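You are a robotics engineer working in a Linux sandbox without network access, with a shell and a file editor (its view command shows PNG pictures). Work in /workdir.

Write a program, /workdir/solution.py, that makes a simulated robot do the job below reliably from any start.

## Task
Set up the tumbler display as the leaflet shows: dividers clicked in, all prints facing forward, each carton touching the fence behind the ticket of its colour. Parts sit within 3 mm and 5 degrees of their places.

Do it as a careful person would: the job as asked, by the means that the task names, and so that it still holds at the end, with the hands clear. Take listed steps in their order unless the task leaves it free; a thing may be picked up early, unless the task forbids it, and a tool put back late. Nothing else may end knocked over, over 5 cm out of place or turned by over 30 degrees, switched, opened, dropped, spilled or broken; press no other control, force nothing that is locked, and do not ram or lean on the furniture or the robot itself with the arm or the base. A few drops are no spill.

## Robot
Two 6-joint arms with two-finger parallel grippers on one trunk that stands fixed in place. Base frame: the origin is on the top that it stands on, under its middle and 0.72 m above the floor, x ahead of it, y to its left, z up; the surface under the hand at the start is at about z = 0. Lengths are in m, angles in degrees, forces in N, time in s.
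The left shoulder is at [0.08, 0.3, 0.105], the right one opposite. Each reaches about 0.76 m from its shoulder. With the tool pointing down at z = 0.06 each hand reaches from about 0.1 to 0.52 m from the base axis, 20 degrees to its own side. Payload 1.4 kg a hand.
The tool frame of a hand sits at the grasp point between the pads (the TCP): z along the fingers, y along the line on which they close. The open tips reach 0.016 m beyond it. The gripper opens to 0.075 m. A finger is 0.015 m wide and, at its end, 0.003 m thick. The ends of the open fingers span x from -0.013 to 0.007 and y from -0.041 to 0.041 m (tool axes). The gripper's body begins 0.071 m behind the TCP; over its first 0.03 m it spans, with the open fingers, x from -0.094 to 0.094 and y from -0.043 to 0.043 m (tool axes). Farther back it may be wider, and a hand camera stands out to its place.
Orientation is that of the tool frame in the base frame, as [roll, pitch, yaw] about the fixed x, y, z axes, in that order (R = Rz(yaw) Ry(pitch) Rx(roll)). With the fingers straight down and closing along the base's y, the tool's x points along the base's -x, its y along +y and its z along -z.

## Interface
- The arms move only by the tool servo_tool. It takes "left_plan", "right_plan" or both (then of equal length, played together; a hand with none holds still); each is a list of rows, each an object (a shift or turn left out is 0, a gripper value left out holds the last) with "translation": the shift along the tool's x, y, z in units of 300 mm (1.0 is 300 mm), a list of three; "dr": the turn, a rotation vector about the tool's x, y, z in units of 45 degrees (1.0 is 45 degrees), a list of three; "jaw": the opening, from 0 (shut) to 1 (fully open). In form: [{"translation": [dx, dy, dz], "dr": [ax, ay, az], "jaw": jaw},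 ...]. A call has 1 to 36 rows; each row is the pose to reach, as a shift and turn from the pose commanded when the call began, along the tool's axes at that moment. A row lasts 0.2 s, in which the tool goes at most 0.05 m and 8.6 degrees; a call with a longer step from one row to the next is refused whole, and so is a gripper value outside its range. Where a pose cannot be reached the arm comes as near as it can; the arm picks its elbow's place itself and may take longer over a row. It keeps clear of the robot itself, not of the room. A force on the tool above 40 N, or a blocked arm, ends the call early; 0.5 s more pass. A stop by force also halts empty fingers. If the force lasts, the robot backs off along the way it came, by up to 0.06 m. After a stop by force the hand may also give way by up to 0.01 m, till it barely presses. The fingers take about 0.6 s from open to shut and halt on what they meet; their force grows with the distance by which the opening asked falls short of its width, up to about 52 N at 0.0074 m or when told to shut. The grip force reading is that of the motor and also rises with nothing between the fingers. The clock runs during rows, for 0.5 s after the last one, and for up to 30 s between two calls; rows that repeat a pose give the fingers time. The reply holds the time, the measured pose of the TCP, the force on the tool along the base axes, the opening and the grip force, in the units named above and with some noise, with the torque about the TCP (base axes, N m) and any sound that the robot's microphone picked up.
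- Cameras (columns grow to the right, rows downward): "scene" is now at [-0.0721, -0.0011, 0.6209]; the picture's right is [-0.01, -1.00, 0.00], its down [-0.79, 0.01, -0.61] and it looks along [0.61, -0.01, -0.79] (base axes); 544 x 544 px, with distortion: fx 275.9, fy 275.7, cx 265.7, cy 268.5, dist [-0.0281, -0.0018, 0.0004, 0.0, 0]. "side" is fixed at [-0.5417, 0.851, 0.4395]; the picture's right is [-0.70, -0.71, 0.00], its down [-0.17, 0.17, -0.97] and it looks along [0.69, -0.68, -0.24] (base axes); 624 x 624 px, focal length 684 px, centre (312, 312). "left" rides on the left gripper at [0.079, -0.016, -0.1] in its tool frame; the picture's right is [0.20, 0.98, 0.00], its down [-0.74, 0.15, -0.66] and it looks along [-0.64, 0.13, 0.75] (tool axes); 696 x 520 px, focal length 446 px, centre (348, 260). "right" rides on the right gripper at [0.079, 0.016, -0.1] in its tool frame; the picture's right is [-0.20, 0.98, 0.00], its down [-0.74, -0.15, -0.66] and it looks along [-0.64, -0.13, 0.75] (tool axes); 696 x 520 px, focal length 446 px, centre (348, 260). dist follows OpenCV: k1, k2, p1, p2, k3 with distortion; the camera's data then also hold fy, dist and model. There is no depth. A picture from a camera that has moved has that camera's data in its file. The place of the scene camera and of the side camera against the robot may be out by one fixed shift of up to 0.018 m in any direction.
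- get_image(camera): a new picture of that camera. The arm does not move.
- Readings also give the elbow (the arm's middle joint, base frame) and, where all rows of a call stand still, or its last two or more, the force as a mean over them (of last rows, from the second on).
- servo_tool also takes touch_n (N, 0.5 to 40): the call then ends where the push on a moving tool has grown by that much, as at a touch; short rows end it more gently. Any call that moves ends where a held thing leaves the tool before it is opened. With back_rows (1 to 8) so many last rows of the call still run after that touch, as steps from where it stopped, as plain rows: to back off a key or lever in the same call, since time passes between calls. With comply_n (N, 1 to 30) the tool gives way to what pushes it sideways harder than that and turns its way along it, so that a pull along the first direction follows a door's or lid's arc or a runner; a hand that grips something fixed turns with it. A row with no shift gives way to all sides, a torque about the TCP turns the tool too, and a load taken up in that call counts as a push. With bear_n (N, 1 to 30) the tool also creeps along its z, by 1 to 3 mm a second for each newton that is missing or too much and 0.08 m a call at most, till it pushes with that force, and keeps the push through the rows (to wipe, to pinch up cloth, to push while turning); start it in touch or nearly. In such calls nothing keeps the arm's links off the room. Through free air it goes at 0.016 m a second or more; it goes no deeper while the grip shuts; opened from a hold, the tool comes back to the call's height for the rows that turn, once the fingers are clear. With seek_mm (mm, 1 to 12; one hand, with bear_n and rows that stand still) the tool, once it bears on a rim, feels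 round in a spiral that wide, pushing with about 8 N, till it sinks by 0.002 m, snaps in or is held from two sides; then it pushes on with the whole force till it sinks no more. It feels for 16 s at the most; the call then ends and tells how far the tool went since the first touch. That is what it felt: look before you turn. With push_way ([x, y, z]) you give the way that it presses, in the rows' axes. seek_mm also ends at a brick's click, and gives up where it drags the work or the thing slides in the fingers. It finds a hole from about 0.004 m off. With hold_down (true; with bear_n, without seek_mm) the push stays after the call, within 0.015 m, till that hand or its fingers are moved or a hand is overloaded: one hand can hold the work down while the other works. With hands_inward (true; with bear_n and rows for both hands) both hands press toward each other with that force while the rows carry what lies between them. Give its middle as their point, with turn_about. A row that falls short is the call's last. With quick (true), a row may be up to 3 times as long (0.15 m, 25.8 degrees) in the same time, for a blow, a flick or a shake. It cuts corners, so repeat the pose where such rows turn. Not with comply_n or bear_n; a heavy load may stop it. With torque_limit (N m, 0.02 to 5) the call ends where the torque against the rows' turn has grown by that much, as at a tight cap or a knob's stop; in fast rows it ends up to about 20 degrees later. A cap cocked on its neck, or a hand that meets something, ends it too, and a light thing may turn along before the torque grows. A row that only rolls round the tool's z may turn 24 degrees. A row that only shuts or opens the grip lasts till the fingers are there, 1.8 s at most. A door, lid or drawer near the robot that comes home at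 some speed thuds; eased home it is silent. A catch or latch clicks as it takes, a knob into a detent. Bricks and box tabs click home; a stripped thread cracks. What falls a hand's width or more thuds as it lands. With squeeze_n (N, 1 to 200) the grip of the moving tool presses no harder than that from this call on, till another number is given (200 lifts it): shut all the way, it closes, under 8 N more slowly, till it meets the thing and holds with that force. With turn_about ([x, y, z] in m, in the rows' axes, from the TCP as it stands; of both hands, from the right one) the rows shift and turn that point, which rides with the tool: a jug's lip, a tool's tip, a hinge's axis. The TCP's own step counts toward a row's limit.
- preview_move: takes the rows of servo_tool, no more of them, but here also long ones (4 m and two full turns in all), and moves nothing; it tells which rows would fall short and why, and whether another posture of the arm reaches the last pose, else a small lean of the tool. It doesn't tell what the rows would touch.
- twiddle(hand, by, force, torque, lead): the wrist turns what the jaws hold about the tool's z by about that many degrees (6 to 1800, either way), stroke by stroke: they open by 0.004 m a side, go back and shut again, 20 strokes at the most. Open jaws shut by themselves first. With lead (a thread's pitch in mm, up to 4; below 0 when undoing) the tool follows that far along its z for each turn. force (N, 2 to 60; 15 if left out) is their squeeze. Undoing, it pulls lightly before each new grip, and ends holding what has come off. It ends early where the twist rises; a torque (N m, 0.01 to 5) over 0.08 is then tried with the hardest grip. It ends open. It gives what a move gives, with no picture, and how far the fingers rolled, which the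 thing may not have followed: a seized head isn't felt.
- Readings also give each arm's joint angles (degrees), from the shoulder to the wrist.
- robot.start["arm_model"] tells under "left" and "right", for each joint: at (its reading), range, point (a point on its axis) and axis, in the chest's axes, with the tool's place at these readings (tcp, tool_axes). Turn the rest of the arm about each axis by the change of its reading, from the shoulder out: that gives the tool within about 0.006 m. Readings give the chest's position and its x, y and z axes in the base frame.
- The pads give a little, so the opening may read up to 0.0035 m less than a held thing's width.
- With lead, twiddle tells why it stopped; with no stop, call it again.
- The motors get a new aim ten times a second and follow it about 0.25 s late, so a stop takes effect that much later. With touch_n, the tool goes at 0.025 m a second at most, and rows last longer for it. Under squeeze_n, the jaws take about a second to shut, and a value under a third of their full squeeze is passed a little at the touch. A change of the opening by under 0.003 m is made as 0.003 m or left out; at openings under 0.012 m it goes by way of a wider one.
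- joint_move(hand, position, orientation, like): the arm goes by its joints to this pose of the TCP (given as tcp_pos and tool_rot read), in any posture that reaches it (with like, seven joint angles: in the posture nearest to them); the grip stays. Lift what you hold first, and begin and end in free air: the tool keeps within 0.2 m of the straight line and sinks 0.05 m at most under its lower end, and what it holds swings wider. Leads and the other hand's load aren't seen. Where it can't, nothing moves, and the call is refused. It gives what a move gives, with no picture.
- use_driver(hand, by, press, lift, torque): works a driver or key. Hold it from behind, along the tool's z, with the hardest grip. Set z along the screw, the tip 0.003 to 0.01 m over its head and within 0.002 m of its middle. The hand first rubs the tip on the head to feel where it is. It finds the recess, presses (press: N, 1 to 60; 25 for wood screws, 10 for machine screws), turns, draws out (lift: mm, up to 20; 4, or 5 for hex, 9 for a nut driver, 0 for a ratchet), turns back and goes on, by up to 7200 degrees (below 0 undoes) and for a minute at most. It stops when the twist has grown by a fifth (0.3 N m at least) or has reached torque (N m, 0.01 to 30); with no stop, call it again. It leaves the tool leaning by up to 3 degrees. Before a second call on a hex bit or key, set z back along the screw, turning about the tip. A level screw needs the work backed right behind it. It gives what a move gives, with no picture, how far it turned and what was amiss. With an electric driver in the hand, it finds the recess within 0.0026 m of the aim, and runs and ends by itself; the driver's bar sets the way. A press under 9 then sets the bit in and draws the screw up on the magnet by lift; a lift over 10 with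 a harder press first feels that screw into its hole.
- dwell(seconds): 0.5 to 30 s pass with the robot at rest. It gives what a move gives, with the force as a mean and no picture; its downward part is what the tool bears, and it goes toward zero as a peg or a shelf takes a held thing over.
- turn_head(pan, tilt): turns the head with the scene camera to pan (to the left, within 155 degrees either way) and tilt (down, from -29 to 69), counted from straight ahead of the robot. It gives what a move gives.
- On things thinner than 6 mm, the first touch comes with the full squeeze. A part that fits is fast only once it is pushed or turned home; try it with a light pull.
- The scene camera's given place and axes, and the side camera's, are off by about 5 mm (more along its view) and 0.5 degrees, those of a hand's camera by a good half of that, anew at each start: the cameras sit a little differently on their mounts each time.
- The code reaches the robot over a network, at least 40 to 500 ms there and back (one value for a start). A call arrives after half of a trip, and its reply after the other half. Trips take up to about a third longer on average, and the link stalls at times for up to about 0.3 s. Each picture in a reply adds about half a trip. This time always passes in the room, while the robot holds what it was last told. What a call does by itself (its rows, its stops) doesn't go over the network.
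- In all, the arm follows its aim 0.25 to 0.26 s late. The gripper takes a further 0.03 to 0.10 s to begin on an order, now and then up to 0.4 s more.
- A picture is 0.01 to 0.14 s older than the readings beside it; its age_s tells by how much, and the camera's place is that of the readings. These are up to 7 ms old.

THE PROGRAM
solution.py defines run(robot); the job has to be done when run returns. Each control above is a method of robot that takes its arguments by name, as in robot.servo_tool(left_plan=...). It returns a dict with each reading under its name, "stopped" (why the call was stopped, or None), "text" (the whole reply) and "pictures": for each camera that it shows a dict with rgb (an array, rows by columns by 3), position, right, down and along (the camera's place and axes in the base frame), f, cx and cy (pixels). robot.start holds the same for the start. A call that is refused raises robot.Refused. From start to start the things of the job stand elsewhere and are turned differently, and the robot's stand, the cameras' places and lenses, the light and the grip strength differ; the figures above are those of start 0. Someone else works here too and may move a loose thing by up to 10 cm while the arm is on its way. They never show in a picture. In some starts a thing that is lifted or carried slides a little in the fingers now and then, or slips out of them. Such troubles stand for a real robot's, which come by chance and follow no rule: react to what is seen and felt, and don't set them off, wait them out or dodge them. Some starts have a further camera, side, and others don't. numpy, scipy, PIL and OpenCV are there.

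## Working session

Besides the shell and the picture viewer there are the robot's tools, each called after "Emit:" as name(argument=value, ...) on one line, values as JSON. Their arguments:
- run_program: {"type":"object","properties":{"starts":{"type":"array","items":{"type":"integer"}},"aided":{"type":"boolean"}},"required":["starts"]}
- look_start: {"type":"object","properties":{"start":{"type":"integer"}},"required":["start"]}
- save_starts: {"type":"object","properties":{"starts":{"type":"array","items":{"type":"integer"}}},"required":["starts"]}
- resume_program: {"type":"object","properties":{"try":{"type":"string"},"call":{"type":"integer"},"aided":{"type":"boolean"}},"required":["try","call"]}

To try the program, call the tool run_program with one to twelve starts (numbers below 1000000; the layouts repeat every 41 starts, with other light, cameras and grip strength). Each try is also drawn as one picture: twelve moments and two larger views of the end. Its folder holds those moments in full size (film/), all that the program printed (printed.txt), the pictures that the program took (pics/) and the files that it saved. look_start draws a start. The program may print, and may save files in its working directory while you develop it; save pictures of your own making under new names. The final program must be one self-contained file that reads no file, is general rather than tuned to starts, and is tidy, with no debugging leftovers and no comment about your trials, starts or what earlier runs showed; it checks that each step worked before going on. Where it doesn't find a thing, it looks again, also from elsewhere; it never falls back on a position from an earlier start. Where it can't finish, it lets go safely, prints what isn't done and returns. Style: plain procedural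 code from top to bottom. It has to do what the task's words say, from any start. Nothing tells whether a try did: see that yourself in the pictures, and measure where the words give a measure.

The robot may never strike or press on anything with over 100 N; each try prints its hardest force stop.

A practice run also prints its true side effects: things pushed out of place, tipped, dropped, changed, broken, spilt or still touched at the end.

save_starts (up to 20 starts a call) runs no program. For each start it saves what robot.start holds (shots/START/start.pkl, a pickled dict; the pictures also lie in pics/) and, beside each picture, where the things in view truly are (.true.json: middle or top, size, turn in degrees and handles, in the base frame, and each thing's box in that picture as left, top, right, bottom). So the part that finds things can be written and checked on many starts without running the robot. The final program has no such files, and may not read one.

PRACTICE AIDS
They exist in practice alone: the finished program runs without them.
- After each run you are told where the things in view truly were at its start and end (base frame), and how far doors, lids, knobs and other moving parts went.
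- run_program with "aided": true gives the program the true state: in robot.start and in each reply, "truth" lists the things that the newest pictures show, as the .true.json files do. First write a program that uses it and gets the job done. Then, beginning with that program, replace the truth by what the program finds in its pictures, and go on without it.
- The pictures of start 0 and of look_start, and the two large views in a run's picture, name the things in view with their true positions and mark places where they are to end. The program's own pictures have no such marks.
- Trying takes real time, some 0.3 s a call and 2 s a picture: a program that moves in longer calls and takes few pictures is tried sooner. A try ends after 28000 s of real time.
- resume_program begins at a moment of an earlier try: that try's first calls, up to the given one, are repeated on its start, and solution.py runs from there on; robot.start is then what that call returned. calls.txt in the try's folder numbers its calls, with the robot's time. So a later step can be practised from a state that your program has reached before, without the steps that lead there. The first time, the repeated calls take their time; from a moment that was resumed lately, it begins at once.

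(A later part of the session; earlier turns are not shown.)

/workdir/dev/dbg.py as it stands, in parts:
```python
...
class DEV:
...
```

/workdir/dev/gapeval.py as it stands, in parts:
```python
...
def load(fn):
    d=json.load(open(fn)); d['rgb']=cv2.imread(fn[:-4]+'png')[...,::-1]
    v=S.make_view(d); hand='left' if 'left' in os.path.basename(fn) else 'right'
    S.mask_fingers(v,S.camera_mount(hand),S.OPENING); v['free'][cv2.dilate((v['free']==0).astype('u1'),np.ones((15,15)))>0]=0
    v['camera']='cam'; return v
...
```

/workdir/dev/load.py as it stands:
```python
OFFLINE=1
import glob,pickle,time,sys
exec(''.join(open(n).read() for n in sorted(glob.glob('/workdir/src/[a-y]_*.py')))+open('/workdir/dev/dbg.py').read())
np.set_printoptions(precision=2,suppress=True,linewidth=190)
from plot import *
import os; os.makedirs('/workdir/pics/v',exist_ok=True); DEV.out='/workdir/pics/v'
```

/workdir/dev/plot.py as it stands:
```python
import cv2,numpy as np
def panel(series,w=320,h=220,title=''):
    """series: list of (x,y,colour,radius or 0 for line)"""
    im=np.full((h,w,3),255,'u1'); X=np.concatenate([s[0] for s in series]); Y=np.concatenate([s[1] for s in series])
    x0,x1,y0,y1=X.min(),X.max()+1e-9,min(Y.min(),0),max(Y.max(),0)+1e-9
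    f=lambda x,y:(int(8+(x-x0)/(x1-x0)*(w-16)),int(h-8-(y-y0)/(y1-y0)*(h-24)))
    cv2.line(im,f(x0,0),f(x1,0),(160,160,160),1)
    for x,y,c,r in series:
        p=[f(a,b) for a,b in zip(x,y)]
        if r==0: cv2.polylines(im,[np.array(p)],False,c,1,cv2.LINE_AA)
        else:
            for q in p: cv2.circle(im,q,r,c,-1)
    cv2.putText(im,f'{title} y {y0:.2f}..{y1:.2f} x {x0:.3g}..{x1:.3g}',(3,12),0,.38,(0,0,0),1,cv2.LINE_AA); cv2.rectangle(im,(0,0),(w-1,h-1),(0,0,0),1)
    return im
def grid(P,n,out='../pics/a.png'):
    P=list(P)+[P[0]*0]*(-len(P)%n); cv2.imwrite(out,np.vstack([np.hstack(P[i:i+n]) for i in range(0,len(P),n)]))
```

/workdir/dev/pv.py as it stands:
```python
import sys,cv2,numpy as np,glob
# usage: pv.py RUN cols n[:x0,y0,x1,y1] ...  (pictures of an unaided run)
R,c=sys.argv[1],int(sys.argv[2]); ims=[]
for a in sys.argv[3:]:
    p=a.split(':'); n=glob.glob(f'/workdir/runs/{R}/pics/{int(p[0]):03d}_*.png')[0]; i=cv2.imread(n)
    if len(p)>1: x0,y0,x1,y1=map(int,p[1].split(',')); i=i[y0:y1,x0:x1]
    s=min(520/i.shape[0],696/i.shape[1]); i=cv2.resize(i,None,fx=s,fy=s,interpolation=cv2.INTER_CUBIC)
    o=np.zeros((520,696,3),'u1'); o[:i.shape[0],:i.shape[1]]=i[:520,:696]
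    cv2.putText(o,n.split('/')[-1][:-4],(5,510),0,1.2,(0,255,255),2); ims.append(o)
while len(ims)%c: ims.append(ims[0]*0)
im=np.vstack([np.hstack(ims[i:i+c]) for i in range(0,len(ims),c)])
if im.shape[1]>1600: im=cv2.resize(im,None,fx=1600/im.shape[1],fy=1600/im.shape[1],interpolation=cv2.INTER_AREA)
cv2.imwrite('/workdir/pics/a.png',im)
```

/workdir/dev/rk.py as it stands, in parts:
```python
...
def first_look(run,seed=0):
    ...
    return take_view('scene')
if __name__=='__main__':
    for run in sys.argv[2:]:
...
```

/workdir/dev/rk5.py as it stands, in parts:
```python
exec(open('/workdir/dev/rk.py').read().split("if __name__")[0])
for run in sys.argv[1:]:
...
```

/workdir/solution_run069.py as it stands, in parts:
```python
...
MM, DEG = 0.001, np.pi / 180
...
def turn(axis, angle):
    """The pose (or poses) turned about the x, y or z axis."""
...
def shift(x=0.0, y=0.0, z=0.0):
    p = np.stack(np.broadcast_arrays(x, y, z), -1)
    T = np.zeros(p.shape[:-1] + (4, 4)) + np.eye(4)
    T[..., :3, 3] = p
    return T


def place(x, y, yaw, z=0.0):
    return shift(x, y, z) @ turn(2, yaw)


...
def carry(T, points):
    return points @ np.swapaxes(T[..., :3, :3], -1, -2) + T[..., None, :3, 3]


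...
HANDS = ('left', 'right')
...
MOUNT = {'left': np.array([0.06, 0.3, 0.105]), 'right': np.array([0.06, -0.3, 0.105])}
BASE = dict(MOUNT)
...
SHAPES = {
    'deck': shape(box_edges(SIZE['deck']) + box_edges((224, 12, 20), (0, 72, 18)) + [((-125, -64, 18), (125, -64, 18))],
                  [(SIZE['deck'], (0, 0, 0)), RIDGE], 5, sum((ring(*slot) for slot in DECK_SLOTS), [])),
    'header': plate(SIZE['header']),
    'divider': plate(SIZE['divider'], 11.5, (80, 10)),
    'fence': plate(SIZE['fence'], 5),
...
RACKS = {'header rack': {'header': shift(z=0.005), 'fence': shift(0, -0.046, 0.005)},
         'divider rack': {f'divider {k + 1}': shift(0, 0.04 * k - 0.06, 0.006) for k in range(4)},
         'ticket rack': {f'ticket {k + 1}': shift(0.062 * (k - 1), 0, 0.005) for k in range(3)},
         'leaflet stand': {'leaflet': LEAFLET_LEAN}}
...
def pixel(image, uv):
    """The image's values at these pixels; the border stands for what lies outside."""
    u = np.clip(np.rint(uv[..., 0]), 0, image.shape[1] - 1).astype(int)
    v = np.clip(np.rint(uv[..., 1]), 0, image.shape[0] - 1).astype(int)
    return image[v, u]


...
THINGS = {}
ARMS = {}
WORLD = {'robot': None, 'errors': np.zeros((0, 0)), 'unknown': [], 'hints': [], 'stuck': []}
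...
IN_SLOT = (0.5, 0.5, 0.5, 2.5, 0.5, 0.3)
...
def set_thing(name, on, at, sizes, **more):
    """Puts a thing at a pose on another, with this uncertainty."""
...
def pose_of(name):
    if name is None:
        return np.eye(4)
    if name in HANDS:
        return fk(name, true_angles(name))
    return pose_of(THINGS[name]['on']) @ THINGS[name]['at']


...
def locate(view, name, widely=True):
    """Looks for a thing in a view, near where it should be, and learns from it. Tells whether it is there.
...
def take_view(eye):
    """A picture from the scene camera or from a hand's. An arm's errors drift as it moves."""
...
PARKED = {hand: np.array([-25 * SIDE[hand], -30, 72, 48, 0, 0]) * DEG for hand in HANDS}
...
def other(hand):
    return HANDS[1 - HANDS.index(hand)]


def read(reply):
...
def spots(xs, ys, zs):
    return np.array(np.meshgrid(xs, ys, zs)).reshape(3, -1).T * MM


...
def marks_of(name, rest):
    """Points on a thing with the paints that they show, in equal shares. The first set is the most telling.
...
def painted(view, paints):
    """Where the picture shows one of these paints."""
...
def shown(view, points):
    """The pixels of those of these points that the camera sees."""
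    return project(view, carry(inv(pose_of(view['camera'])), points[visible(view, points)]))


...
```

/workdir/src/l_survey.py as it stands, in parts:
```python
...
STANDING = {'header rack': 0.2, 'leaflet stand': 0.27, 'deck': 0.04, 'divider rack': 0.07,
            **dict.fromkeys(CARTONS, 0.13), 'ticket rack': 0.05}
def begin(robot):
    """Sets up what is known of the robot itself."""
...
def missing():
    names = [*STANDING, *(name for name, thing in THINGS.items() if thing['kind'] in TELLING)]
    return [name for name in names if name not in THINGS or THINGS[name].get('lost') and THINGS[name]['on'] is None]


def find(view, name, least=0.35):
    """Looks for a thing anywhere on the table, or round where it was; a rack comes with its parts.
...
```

View /workdir/runs/069_start3030/film.png

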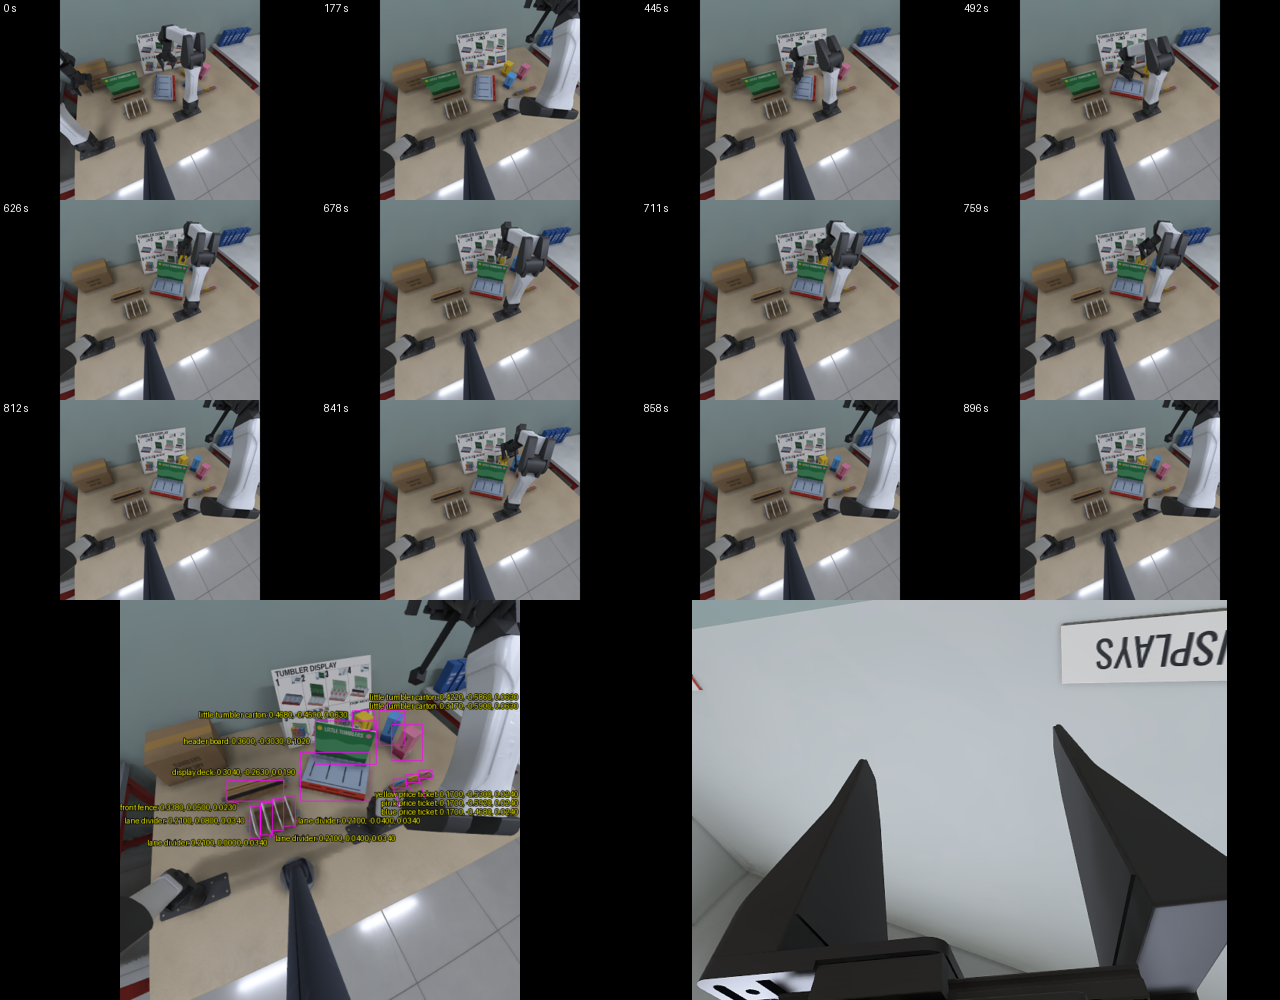

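```bash
cd /workdir/dev; cat > rk6.py <<'E'
exec(open('/workdir/dev/rk.py').read().split("if __name__")[0])
DEV.say=lambda *a:print(*a,flush=True)
view=first_look(sys.argv[1],0)
for name in missing(): find(view,name)
hue,sat,val=cv2.split(cv2.cvtColor(view['rgb']/255,cv2.COLOR_RGB2HSV))
print('table sat 80%',np.percentile(sat[painted(view,['table'])],[20,50,80]))
im=np.hstack([view['rgb'][...,::-1]]+[np.repeat(painted(view,[p])[...,None],3,2)*255 for p in ('wood','white','table')]).astype(np.uint8)
ims=[im[150:400,544*k+120:544*k+370] for k in range(4)]
cv2.imwrite('/workdir/pics/b.png',cv2.resize(np.hstack(ims),None,fx=1.6,fy=1.6))
for _ in range(3):
    view=take_view('scene')
    for name in missing(): find(view,name)
for _ in range(4):
    h=WORLD['robot'].left[0][:-4].split('_')[-1]; ARMS[other(h)]['q']=PARKED[other(h)].copy()
    print(WORLD['robot'].left[0]); view=take_view(h)
    for name in missing(): find(view,name)
print({n:f(pose_of(n)) for n in STANDING if n in THINGS})
E
python3 rk6.py 069_start3030; python3 pv.py 069_start3030 4 6 17 22 26 33 79 83 88 103 114 136 519
```

```text
  find header rack False [0.15 0.11 0.11] [393.2 39.2 0.0 | 0.0 0.0 90.2]
  find leaflet stand False [0.14 0.14 0.13] [419.6 164.0 0.0 | 0.0 0.0 66.9]
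  find deck False [0.75 0.75 0.73] [330.5 -253.9 0.0 | 0.0 0.0 -24.9]
  find divider rack False [0.09 0.09 0.09] [835.7 390.1 0.0 | 0.0 0.0 93.3]
  find yellow carton False [0.58 0.58 0.58] [399.6 -491.9 0.0 | 0.0 0.0 114.3]
  find pink carton False [0.79 0.79 0.78] [324.4 -606.0 0.0 | -0.0 -0.0 -163.6]
  find blue carton False [0.70 0.70 0.70] [276.8 -443.1 0.0 | 0.0 0.0 -64.1]
  find ticket rack False [0.10 0.06 0.06] [172.3 -548.5 0.0 | -0.0 -0.0 -92.4]
table sat 80% [0.23 0.32 0.36]
  find header rack False [0.11 0.11 0.11] [388.3 36.6 0.0 | 0.0 0.0 -89.7]
  find leaflet stand False [0.24 0.22 0.21] [483.3 244.7 0.0 | 0.0 0.0 37.8]
  find divider rack False [0.20 0.11 0.06] [837.3 213.7 0.0 | 0.0 0.0 95.4]
  find ticket rack False [0.06 0.05 0.04] [327.4 -553.3 0.0 | 0.0 0.0 -54.9]
  find header rack False [0.10 0.10 0.10] [389.4 37.9 0.0 | -0.0 -0.0 -90.3]
  find leaflet stand False [0.28 0.22 0.20] [339.9 -52.4 0.0 | 0.0 0.0 151.0]
  find divider rack False [0.11 0.11 0.08] [683.4 -467.5 0.0 | -0.0 -0.0 -104.6]
  find ticket rack False [0.12 0.11 0.10] [339.2 -670.3 0.0 | 0.0 0.0 -51.9]
  find header rack False [0.10 0.10 0.10] [388.8 37.3 0.0 | 0.0 0.0 -89.8]
  find leaflet stand False [0.22 0.20 0.14] [249.7 -144.0 0.0 | 0.0 0.0 56.1]
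  find divider rack False [0.09 0.08 0.08] [835.4 283.0 0.0 | 0.0 0.0 -82.5]
  find ticket rack False [0.10 0.05 0.05] [172.3 -547.4 0.0 | -0.0 -0.0 -92.0]
/workdir/runs/069_start3030/pics/017_left.png
  find header rack False [0.13 0.13 0.12] [373.3 41.7 0.0 | 0.0 0.0 -88.3]
  find leaflet stand False [0.28 0.26 0.26] [367.8 138.2 0.0 | 0.0 0.0 56.1]
  find divider rack False [0.07 0.07 0.07] [665.2 334.1 0.0 | 0.0 0.0 95.9]
  find ticket rack False [0.12 0.06 0.06] [272.0 -158.4 0.0 | 0.0 0.0 158.1]
/workdir/runs/069_start3030/pics/022_right.png
  find header rack False [0.12 0.12 0.12] [359.7 52.1 0.0 | 0.0 0.0 -89.1]
  find leaflet stand False [0.56 0.55 0.46] [106.2 158.7 0.0 | 0.0 0.0 158.3]
  find divider rack False [0.09 0.07 0.07] [488.7 -198.8 0.0 | -0.0 -0.0 -120.5]
  find ticket rack False [0.08 0.07 0.06] [650.7 -522.5 0.0 | -0.0 -0.0 -171.6]
/workdir/runs/069_start3030/pics/026_left.png
  find header rack False [0.17 0.17 0.17] [371.2 43.7 0.0 | 0.0 0.0 -87.6]
  find divider rack False [0.11 0.09 0.08] [800.7 217.6 0.0 | 0.0 0.0 -81.0]
  find ticket rack False [0.07 0.06 0.06] [631.6 -328.1 0.0 | 0.0 0.0 0.8]
/workdir/runs/069_start3030/pics/033_left.png
  find header rack False [0.28 0.27 0.13] [366.7 57.8 0.0 | 0.0 0.0 -88.0]
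  find divider rack False [0.28 0.28 0.27] [193.5 23.7 0.0 | 0.0 0.0 3.1]
  find ticket rack False [0.00 0.00 0.00] [91.8 -186.7 0.0 | 0.0 0.0 -30.1]
{'leaflet stand': '[107.5 157.6 0.0 | 0.0 -0.0 157.9]', 'deck': '[329.4 -256.0 0.0 | -0.0 -0.0 -24.9]', 'yellow carton': '[398.2 -494.1 -0.0 | -0.0 -0.0 113.9]', 'pink carton': '[323.6 -606.2 -0.0 | 0.0 -0.0 -163.6]', 'blue carton': '[276.5 -443.4 0.0 | 0.0 -0.0 -64.1]'}
```

View /workdir/pics/a.png

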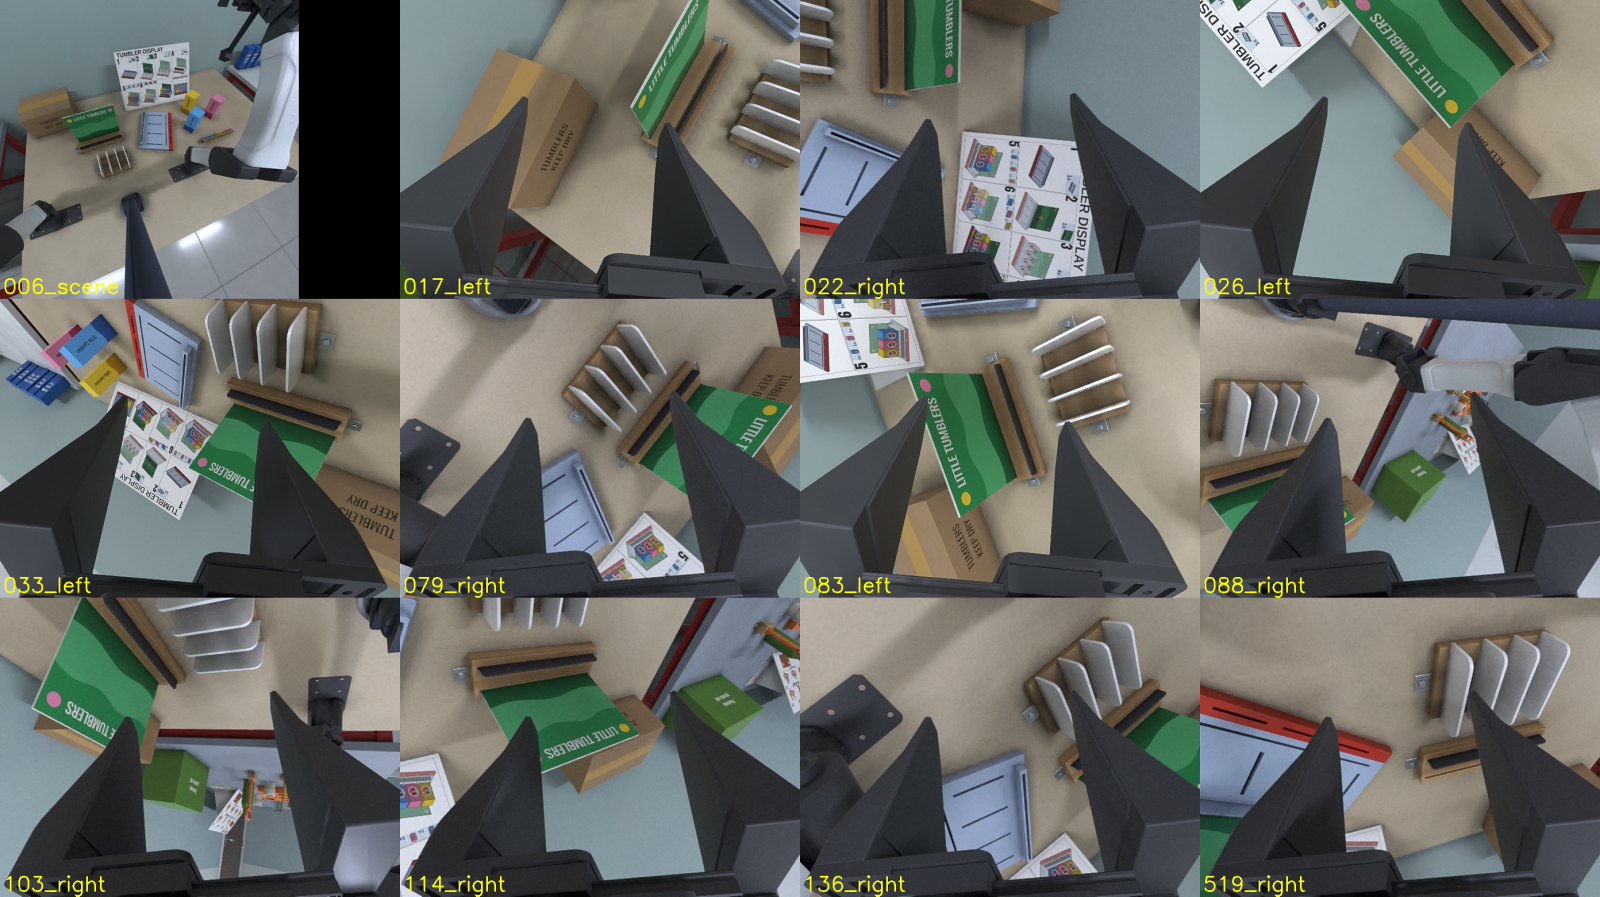

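View /workdir/pics/b.png

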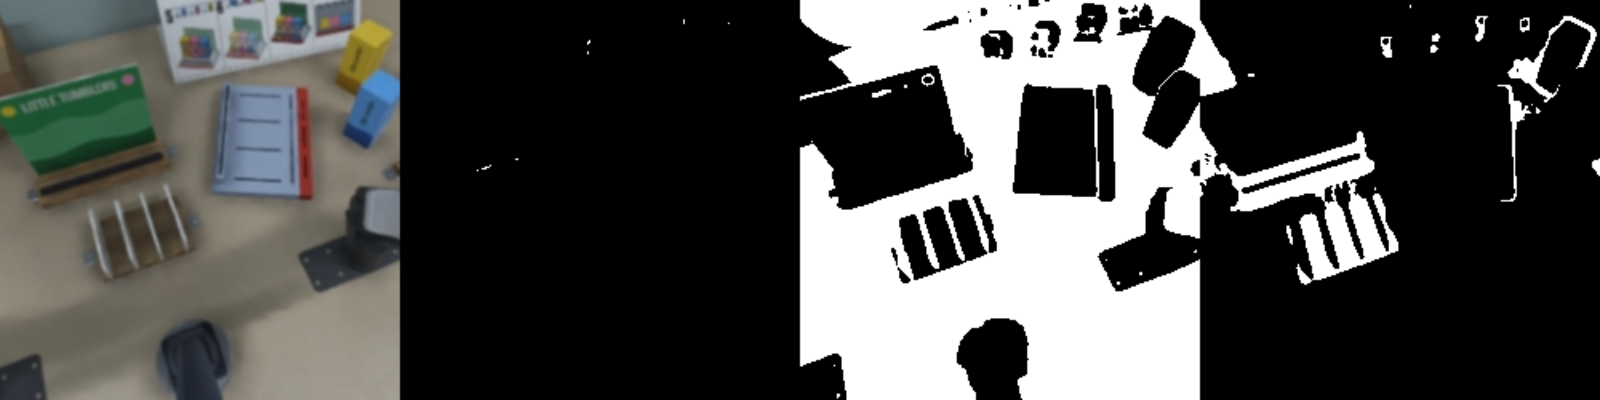

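```bash
cd /workdir; ls shots | sort -n | tr '\n' ' '; ls -t dev/*.py | head -70 | tr '\n' ' '; grep -l "shots" dev/*.py | tr '\n' ' '; grep -n "painted(\|\['rgb'\]" src/*.py
```

```text
0 1 2 3 4 5 6 7 8 9 10 11 12 13 14 15 16 17 18 19 20 21 22 23 24 25 26 27 28 29 30 31 32 33 34 35 36 37 38 39 40 41 53 82 94 135 252 262 1000 1001 1002 1003 3022 20000 20001 dev/rk6.py dev/rk5.py dev/tcps.py dev/rk4.py dev/rk3.py dev/rk.py dev/rk2.py dev/gapeval.py dev/an97.py dev/an96.py dev/front.py dev/exp11.py dev/an95.py dev/exp10.py dev/an94.py dev/an93.py dev/an91.py dev/an92.py dev/an90.py dev/exp9.py dev/an89.py dev/an88.py dev/an87.py dev/an86.py dev/an85.py dev/an84.py dev/an83.py dev/exp8.py dev/an82.py dev/an81.py dev/an80.py dev/s5.py dev/s3.py dev/s4.py dev/s2.py dev/s1.py dev/lag3.py dev/lag2.py dev/lag.py dev/wall.py dev/dbg.py dev/bias.py dev/pv.py dev/wrap.py dev/exp6.py dev/t12.py dev/chk.py dev/exp7.py dev/t11.py dev/an70.py dev/exp5.py dev/t10.py dev/an60.py dev/an59.py dev/an58.py dev/an57.py dev/an56.py dev/an55.py dev/an54.py dev/an53.py dev/an52.py dev/res.py dev/exp4.py dev/t3.py dev/an51.py dev/an50.py dev/an49.py dev/an48.py dev/fr.py dev/an47.py dev/an22.py dev/an50.py dev/an85.py dev/an86.py dev/an87.py dev/an89.py dev/an90.py dev/an91.py dev/an92.py dev/an93.py dev/an94.py dev/an95.py dev/br.py dev/f1.py dev/f2.py dev/fr.py dev/p2.py dev/res.py dev/rk.py dev/s2.py dev/s3.py dev/s4.py dev/study.py dev/t1.py dev/t2.py dev/t6.py dev/t8.py src/c_vision.py:11:    rgb = np.ascontiguousarray(picture['rgb'], np.uint8)
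src/f_search.py:69:def painted(view, paints):
src/f_search.py:71:    hue, saturation, value = cv2.split(cv2.cvtColor(view['rgb'] / 255, cv2.COLOR_RGB2HSV))
src/f_search.py:76:            least += min(0.36, np.percentile(np.r_[0.3, saturation[painted(view, ['table'])]], 80))
src/f_search.py:91:    camera, masks = pose_of(view['camera']), [painted(view, paints) for paints, _ in marks]
src/f_search.py:132:    masks, found = [np.dstack([painted(view, [paint]) for paint in paints]) for paints, _ in marks], []
src/f_search.py:182:    return pixel(painted(view, paints_of(name)), shown(view, carry(pose_of(name), points))).sum() > 5
src/f_search.py:197:                thing['paints'] += [pixel(painted(view, [paint]), uv).mean() for paint in LANES]
src/f_search.py:198:                dark, light = np.percentile(pixel(view['rgb'], uv).sum(1), (8, 75))
src/f_search.py:202:        tints = [np.log(pixel(view['rgb'], shown(view, carry(face, spots(xs, [0], zs)))) + 8) for xs, zs in
src/f_search.py:219:        plain, *ends = [np.log(pixel(view['rgb'], shown(view, carry(face, spots(xs, [0], zs)))) + 8)
src/f_search.py:233:    there, mirrored, plain = (np.log(pixel(view['rgb'], at) + 8) for at in uv)
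src/i_cartons.py:12:    bare = pixel(painted(view, ['table', 'wood']), project(view, carry(inv(pose_of(view['camera'])), round_it)))
```

Emit:
save_starts(starts=[3030,5000,5001,5002,5003,5004,5005,5006,5007,5008,5009,5010,5011,5012,5013,5014,5015,5016,5017,5018])

```text
shots/3030: start.pkl, pics/000_scene.true.json, pics/000_right.true.json, pics/000_left.true.json, pics/000_side.true.json
shots/5000: start.pkl, pics/000_scene.true.json, pics/000_right.true.json, pics/000_left.true.json, pics/000_side.true.json
shots/5001: start.pkl, pics/000_scene.true.json, pics/000_right.true.json, pics/000_left.true.json, pics/000_side.true.json
shots/5002: start.pkl, pics/000_scene.true.json, pics/000_right.true.json, pics/000_left.true.json, pics/000_side.true.json
start 5003: the simulator could not run this start; take another
shots/5004: start.pkl, pics/000_scene.true.json, pics/000_right.true.json, pics/000_left.true.json, pics/000_side.true.json
shots/5005: start.pkl, pics/000_scene.true.json, pics/000_right.true.json, pics/000_left.true.json, pics/000_side.true.json
shots/5006: start.pkl, pics/000_scene.true.json, pics/000_right.true.json, pics/000_left.true.json, pics/000_side.true.json
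shots/5007: start.pkl, pics/000_scene.true.json, pics/000_right.true.json, pics/000_left.true.json, pics/000_side.true.json
shots/5008: start.pkl, pics/000_scene.true.json, pics/000_right.true.json, pics/000_left.true.json, pics/000_side.true.json
shots/5009: start.pkl, pics/000_scene.true.json, pics/000_right.true.json, pics/000_left.true.json, pics/000_side.true.json
shots/5010: start.pkl, pics/000_scene.true.json, pics/000_right.true.json, pics/000_left.true.json, pics/000_side.true.json
shots/5011: start.pkl, pics/000_scene.true.json, pics/000_right.true.json, pics/000_left.true.json, pics/000_side.true.json
shots/5012: start.pkl, pics/000_scene.true.json, pics/000_right.true.json, pics/000_left.true.json, pics/000_side.true.json
shots/5013: start.pkl, pics/000_scene.true.json, pics/000_right.true.json, pics/000_left.true.json, pics/000_side.true.json
shots/5014: start.pkl, pics/000_scene.true.json, pics/000_right.true.json, pics/000_left.true.json, pics/000_side.true.json
shots/5015: start.pkl, pics/000_scene.true.json, pics/000_right.true.json, pics/000_left.true.json, pics/000_side.true.json
shots/5016: start.pkl, pics/000_scene.true.json, pics/000_right.true.json, pics/000_left.true.json, pics/000_side.true.json
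shots/5017: start.pkl, pics/000_scene.true.json, pics/000_right.true.json, pics/000_left.true.json, pics/000_side.true.json
shots/5018: start.pkl, pics/000_scene.true.json, pics/000_right.true.json, pics/000_left.true.json, pics/000_side.true.json
```

```bash
cd /workdir; cat dev/s2.py; echo ------; cat dev/s3.py; echo -----; cat dev/s4.py | head -50; head -c 900 shots/3030/pics/000_scene.true.json
```

```text
exec(open('load.py').read())
import json
DEV.quiet=True; DEV.say=lambda *a:0
class R:
    Refused=Exception
def pic(fn):
    j=json.load(open(fn[:-4]+'.json')); j['rgb']=cv2.imread(fn)[...,::-1]; return j
for d in ('055_start3005','055_start3009','055_start285','054_start3007','054_start3008','053_start3003','053_start3004','053_start3006','048_start3001','048_start3002'):
    P='/workdir/runs/'+d+'/pics/'
    fs=sorted(glob.glob(P+'*_scene.png'))
    THINGS.clear(); WORLD['errors']=np.zeros((0,0))
    R.start=pickle.load(open('../shots/0/start.pkl','rb')); begin(R)
    for h in HANDS: ARMS[h]['q']=PARKED[h]
    p=pic(fs[1])
    if 'f' not in p: print(p.keys())
    R.get_image=lambda camera:{'pictures':{'scene':p}}
    view=take_view('scene')
    out=[]
    for name in ('header rack','divider rack'):
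        r,T=search(view,name,np.eye(4),(0.3,0),.75)
        hsv=cv2.cvtColor(view['rgb']/255,cv2.COLOR_RGB2HSV)
        own=[box(at,*part) for solid,at in [(SHAPES[name],np.eye(4))]+[(SHAPES[p_.split()[0]],at) for p_,at in RACKS[name].items()] for part in solid['blocks']]
        S=inv(pose_of(view['camera']))@T
        out.append('%s %.2f'%(name[:3],r))
        for paints,pts in marks_of(name,np.eye(4)):
            seen=~hidden(pts,inv(S)[:3,3],own); uv=project(view,carry(S,pts[seen]))
            if paints[0]!='green': out.append('%s n%d hit %.2f %s'%(paints[0],len(uv),pixel(painted(view,paints),uv).mean(),g(np.median(pixel(hsv,uv),0),2)))
    print(d,' | '.join(out))
------
exec(open('load.py').read())
import json
DEV.quiet=True; DEV.say=lambda *a:0
class R:
    Refused=Exception
def pic(fn):
    j=json.load(open(fn[:-4]+'.json')); j['rgb']=cv2.imread(fn)[...,::-1]; return j
seen=set(); ds=[]
for d in sorted(glob.glob('/workdir/runs/0[345]*'))[::-1]:
    s=d.split('start')[1]
    fs=sorted(glob.glob(d+'/pics/*_scene.png'))
    if s in seen or len(fs)<2 or not os.path.basename(fs[1]).startswith('006'): continue
    seen.add(s); ds.append((d,fs[1]))
for d,fn in ds[int(sys.argv[1])::2]:
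    THINGS.clear(); WORLD['errors']=np.zeros((0,0))
    R.start=pickle.load(open('../shots/0/start.pkl','rb')); begin(R)
    for h in HANDS: ARMS[h]['q']=PARKED[h]
    p=pic(fn)
    R.get_image=lambda camera:{'pictures':{'scene':p}}
    view=take_view('scene')
    hue,sat,val=cv2.split(cv2.cvtColor(view['rgb']/255,cv2.COLOR_RGB2HSV))
    tab=np.median(sat[painted(view,['table'])])
    out=['tab %.2f'%tab]
    for name in ('divider rack','ticket rack'):
        T0=None; out.append('|')
        for least in (0.1,0.08,0.06):
            PAINTS['wood']=(18,38,least,0.85)
            r,T=search(view,name,np.eye(4),(0.3,0),.75)
            if T0 is None: T0=T
            out.append('%.2f%s'%(r,'*' if T is None or norm((T-T0)[:3,3])>.015 else ' '))
    print(os.path.basename(d).ljust(15),' '.join(out),flush=True)
-----
exec(open('s3.py').read().split('seen=set()')[0])
DEV.say=lambda *a:print(*a)
ims=[]
for d in ('036_start275','031_start258'):
    fn=sorted(glob.glob('/workdir/runs/'+d+'/pics/*_scene.png'))[1]
    THINGS.clear(); WORLD['errors']=np.zeros((0,0))
    R.start=pickle.load(open('../shots/0/start.pkl','rb')); begin(R)
    for h in HANDS: ARMS[h]['q']=PARKED[h]
    p=pic(fn)
    R.get_image=lambda camera:{'pictures':{'scene':p}}
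    view=take_view('scene')
    hue,sat,val=cv2.split(cv2.cvtColor(view['rgb']/255,cv2.COLOR_RGB2HSV))
    tab=np.median(sat[painted(view,['table'])])
    for n in ('header rack','leaflet stand','deck'): find(view,n)
    for least in (0.42,0.42,tab+0.1,tab+0.1,tab+0.1):
        PAINTS['wood']=(18,38,least,0.85)
        r,T=search(view,'divider rack',np.eye(4),(0.3,0),.75)
    im=DEV.image(view); im[painted(view,['wood'])]=(0,0,255); ims.append(im)
cv2.imwrite('/workdir/pics/a.png',np.hstack(ims))
{"time_s": 0.0, "things": [{"name": "display deck", "centre": [0.323, -0.242, 0.019], "size": [0.25, 0.172, 0.038], "yaw": -25.0, "tilt": 0, "foot_top_z": [0.0, 0.038], "box": [252, 201, 315, 275]}, {"name": "front fence", "centre": [0.338, 0.05, 0.023], "size": [0.21, 0.003, 0.036], "yaw": -90.0, "tilt": 0, "foot_top_z": [0.005, 0.041], "box": [145, 245, 222, 273]}, {"name": "header board", "centre": [0.384, 0.05, 0.1], "size": [0.21, 0.004, 0.19], "yaw": -90.0, "tilt": 1, "foot_top_z": [0.005, 0.195], "box": [113, 190, 218, 260]}, {"name": "little tumbler carton", "centre": [0.391, -0.479, 0.063], "size": [0.056, 0.056, 0.125], "yaw": 114.0, "tilt": 0, "foot_top_z": [0.0, 0.125], "box": [329, 182, 341, 210]}, {"name": "yellow price ticket", "centre": [0.17, -0.53, 0.024], "size": [0.048, 0.003, 0.038], "yaw": -90.0, "tilt": 0, "foot_top_z": [0.005, 0.043], "box": [389, 237, 407, 248]},
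```

Emit:
save_starts(starts=[5019,5020,5021,5022,5023,5024,5025,5026,5027,5028,5029,5030,5031,5032,5033,5034,5035,5036,5037,5038])

```text
shots/5019: start.pkl, pics/000_scene.true.json, pics/000_right.true.json, pics/000_left.true.json, pics/000_side.true.json
shots/5020: start.pkl, pics/000_scene.true.json, pics/000_right.true.json, pics/000_left.true.json, pics/000_side.true.json
shots/5021: start.pkl, pics/000_scene.true.json, pics/000_right.true.json, pics/000_left.true.json, pics/000_side.true.json
shots/5022: start.pkl, pics/000_scene.true.json, pics/000_right.true.json, pics/000_left.true.json, pics/000_side.true.json
shots/5023: start.pkl, pics/000_scene.true.json, pics/000_right.true.json, pics/000_left.true.json, pics/000_side.true.json
shots/5024: start.pkl, pics/000_scene.true.json, pics/000_right.true.json, pics/000_left.true.json, pics/000_side.true.json
shots/5025: start.pkl, pics/000_scene.true.json, pics/000_right.true.json, pics/000_left.true.json, pics/000_side.true.json
shots/5026: start.pkl, pics/000_scene.true.json, pics/000_right.true.json, pics/000_left.true.json, pics/000_side.true.json
shots/5027: start.pkl, pics/000_scene.true.json, pics/000_right.true.json, pics/000_left.true.json, pics/000_side.true.json
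shots/5028: start.pkl, pics/000_scene.true.json, pics/000_right.true.json, pics/000_left.true.json, pics/000_side.true.json
shots/5029: start.pkl, pics/000_scene.true.json, pics/000_right.true.json, pics/000_left.true.json, pics/000_side.true.json
shots/5030: start.pkl, pics/000_scene.true.json, pics/000_right.true.json, pics/000_left.true.json, pics/000_side.true.json
shots/5031: start.pkl, pics/000_scene.true.json, pics/000_right.true.json, pics/000_left.true.json, pics/000_side.true.json
shots/5032: start.pkl, pics/000_scene.true.json, pics/000_right.true.json, pics/000_left.true.json, pics/000_side.true.json
shots/5033: start.pkl, pics/000_scene.true.json, pics/000_right.true.json, pics/000_left.true.json, pics/000_side.true.json
shots/5034: start.pkl, pics/000_scene.true.json, pics/000_right.true.json, pics/000_left.true.json, pics/000_side.true.json
shots/5035: start.pkl, pics/000_scene.true.json, pics/000_right.true.json, pics/000_left.true.json, pics/000_side.true.json
shots/5036: start.pkl, pics/000_scene.true.json, pics/000_right.true.json, pics/000_left.true.json, pics/000_side.true.json
shots/5037: start.pkl, pics/000_scene.true.json, pics/000_right.true.json, pics/000_left.true.json, pics/000_side.true.json
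shots/5038: start.pkl, pics/000_scene.true.json, pics/000_right.true.json, pics/000_left.true.json, pics/000_side.true.json
```

```bash
cd /workdir/dev; cat > wb1.py <<'E'
exec(open('/workdir/dev/load.py').read())
import json
DEV.quiet=True; DEV.say=lambda *a:0; DEV.located=lambda *a:None
def start(s):
    st=pickle.load(open(f'/workdir/shots/{s}/start.pkl','rb'))
    class R:
        start=st; Refused=KeyError
        def get_image(s,camera): return {'pictures':{camera:st['pictures'][camera]}}
    THINGS.clear(); ARMS.clear(); WORLD['errors']=np.zeros((0,0)); WORLD['hints']=[]
    for h in HANDS: BASE[h]=np.array(MOUNT[h],float)
    begin(R())
    truth={}
    for c in ('scene','side','left','right'):
        fn=f'/workdir/shots/{s}/pics/000_{c}.true.json'
        if os.path.exists(fn):
            for t in json.load(open(fn))['things']: truth[t['name'],tuple(t['centre'])]=t
    return list(truth.values())
STARTS=sorted(int(s) for s in os.listdir('/workdir/shots') if os.path.exists(f'/workdir/shots/{s}/start.pkl'))
def hsv(c): return cv2.cvtColor(np.float32(c).reshape(1,-1,3)/255,cv2.COLOR_RGB2HSV)[0]
if __name__=='__main__':
    rows={}
    for s in STARTS:
        truth=start(s); row={}
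        views={e:take_view(e) for e in ('scene','left','right')}
        for e,v in views.items():
            grid=spots(range(50,551,15),range(-450,451,15),[1])
            c=pixel(v['rgb'],shown(v,grid)); row['tab'+e]=np.median(c/c.mean(1,keepdims=True),0)*np.median(c.mean(1)); row['n'+e]=len(c)
        v=views['scene']
        for t in truth:
            if t['name']=='header board':
                H=place(*t['centre'][:2],t['yaw']*DEG); set_thing('header rack',None,H,(9,9,.1,.02,.02,1),kind='header rack',shape=SHAPES['header rack'])
                set_thing('divider rack',None,shift(-.174,-.03)@H@turn(2,np.pi/2),(9,9,.1,.02,.02,1),kind='divider rack',shape=SHAPES['divider rack'])
            if t['name']=='display deck': set_thing('deck',None,place(*t['centre'][:2],t['yaw']*DEG),(1,1,.1,.02,.02,1),kind='deck',shape=SHAPES['deck'])
        for n in ('header rack','divider rack'):
            if n in THINGS:
                for part,at in RACKS[n].items(): set_thing(part,n,at,IN_SLOT,kind=part.split()[0],shape=SHAPES[part.split()[0]])
        for n in ('deck','header rack','divider rack'):
            if n in THINGS and locate(v,n):
                for paints,pts in marks_of(n,np.eye(4)):
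                    uv=shown(v,carry(pose_of(n),pts))
                    if len(uv)>4: row[n[:3]+paints[0]]=np.median(pixel(v['rgb'],uv),0)
        rows[s]=row
    pickle.dump(rows,open('/tmp/wb.pkl','wb'))
E
time python3 wb1.py; cat > wb2.py <<'E'
import pickle,numpy as np,cv2
np.set_printoptions(precision=2,suppress=True,linewidth=190)
rows=pickle.load(open('/tmp/wb.pkl','rb'))
def hsv(c): return cv2.cvtColor(np.float32(c).reshape(1,-1,3)/255,cv2.COLOR_RGB2HSV)[0]
P=[0,3,16,50,84,97,100]
T=np.array([r['tabscene']/r['tabscene'].mean() for r in rows.values()]); T0=np.median(T,0); print(len(T),np.round(T0,3).tolist()); print(np.percentile(T,P,axis=0).T)
for k in ('tabscene','tableft','tabright','decred','decslate','heagreen','heawood','divwood','divwhite','divtable'):
    for nm in (0,1):
        h=hsv([r[k]*(T0/(r['tabscene']/r['tabscene'].mean()) if nm else 1) for r in rows.values() if k in r]); 
        if k in('decred',) or 'tab' in k: h[:,0]=(h[:,0]+180)%360-180
        print(k.ljust(9),nm,len(h),np.percentile(h[:,0],P).round(),np.percentile(h[:,1],P))
print({k:hsv(v) if np.ndim(v) else v for k,v in rows[3030].items()})
print(sorted((round(float(hsv(r['tabscene'])[0,1]),2),s) for s,r in rows.items())[:12])
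E
python3 wb2.py
```

```text
94 [1.1490000486373901, 1.0140000581741333, 0.8339999914169312]
[[1.06 1.07 1.12 1.15 1.18 1.21 1.22]
 [0.99 1.   1.01 1.01 1.02 1.03 1.04]
 [0.77 0.78 0.81 0.83 0.87 0.92 0.92]]
tabscene  0 94 [28. 29. 32. 34. 37. 41. 43.] [0.14 0.14 0.23 0.27 0.32 0.35 0.37]
tabscene  1 94 [34. 34. 34. 34. 34. 34. 34.] [0.27 0.27 0.27 0.27 0.27 0.27 0.27]
tableft   0 94 [24. 30. 32. 35. 39. 42. 86.] [0.08 0.16 0.22 0.29 0.33 0.37 0.39]
tableft   1 94 [28. 30. 32. 35. 38. 47. 62.] [0.17 0.2  0.25 0.29 0.33 0.36 0.38]
tabright  0 94 [-17.  18.  29.  34.  38.  42.  53.] [0.05 0.13 0.21 0.26 0.33 0.46 0.76]
tabright  1 94 [-16.  18.  29.  34.  38.  44.  46.] [0.1  0.15 0.23 0.26 0.32 0.47 0.76]
decred    0 94 [ 1.  4.  5.  6.  7.  8. 10.] [0.53 0.58 0.63 0.68 0.72 0.74 0.77]
decred    1 94 [ 4.  5.  5.  6.  7.  8. 10.] [0.54 0.58 0.64 0.68 0.71 0.73 0.74]
decslate  0 94 [204. 209. 214. 219. 226. 244. 291.] [0.02 0.05 0.09 0.14 0.19 0.26 0.28]
decslate  1 94 [212. 214. 217. 219. 220. 222. 224.] [0.1  0.11 0.12 0.14 0.16 0.16 0.17]
heagreen  0 94 [115. 120. 126. 131. 136. 142. 147.] [0.34 0.39 0.46 0.52 0.58 0.61 0.64]
heagreen  1 94 [114. 125. 128. 131. 133. 135. 136.] [0.33 0.4  0.46 0.52 0.59 0.61 0.62]
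heawood   0 93 [25. 27. 29. 30. 33. 35. 37.] [0.3  0.33 0.4  0.47 0.52 0.56 0.59]
heawood   1 93 [26. 28. 29. 31. 32. 34. 38.] [0.37 0.38 0.41 0.49 0.5  0.52 0.54]
divwood   0 88 [26. 28. 29. 31. 33. 37. 39.] [0.29 0.3  0.4  0.45 0.5  0.53 0.56]
divwood   1 88 [27. 29. 30. 31. 33. 34. 35.] [0.38 0.4  0.42 0.46 0.48 0.49 0.49]
divwhite  0 88 [ 10.  22.  28.  34.  43. 217. 353.] [0.01 0.01 0.06 0.11 0.16 0.2  0.21]
divwhite  1 88 [24. 28. 30. 34. 36. 41. 47.] [0.05 0.07 0.09 0.11 0.13 0.16 0.16]
divtable  0 87 [28. 29. 32. 35. 38. 41. 42.] [0.14 0.15 0.23 0.28 0.32 0.35 0.38]
divtable  1 87 [33. 33. 34. 35. 36. 37. 38.] [0.23 0.24 0.27 0.28 0.29 0.29 0.3 ]
{'tabscene': array([[42.53,  0.14,  0.44]], dtype=float32), 'nscene': 1752, 'tableft': array([[38.15,  0.19,  0.46]], dtype=float32), 'nleft': 238, 'tabright': array([[30.97,  0.14,  0.56]], dtype=float32), 'nright': 240, 'decred': array([[2.53, 0.61, 0.48]], dtype=float32), 'decslate': array([[215.44,   0.28,   0.62]], dtype=float32), 'heagreen': array([[141.33,   0.58,   0.39]], dtype=float32), 'heawood': array([[32.39,  0.4 ,  0.36]], dtype=float32), 'divwood': array([[34.2 ,  0.34,  0.33]], dtype=float32), 'divwhite': array([[121.81,   0.01,   0.65]], dtype=float32), 'divtable': array([[42.38,  0.14,  0.53]], dtype=float32)}
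[(0.14, 82), (0.14, 1000), (0.14, 3030), (0.14, 5005), (0.17, 5022), (0.18, 5027), (0.19, 5010), (0.19, 5037), (0.2, 5012), (0.2, 5020), (0.21, 12), (0.21, 18)]
real	1m21.896s
user	1m20.776s
sys	0m1.491s
```

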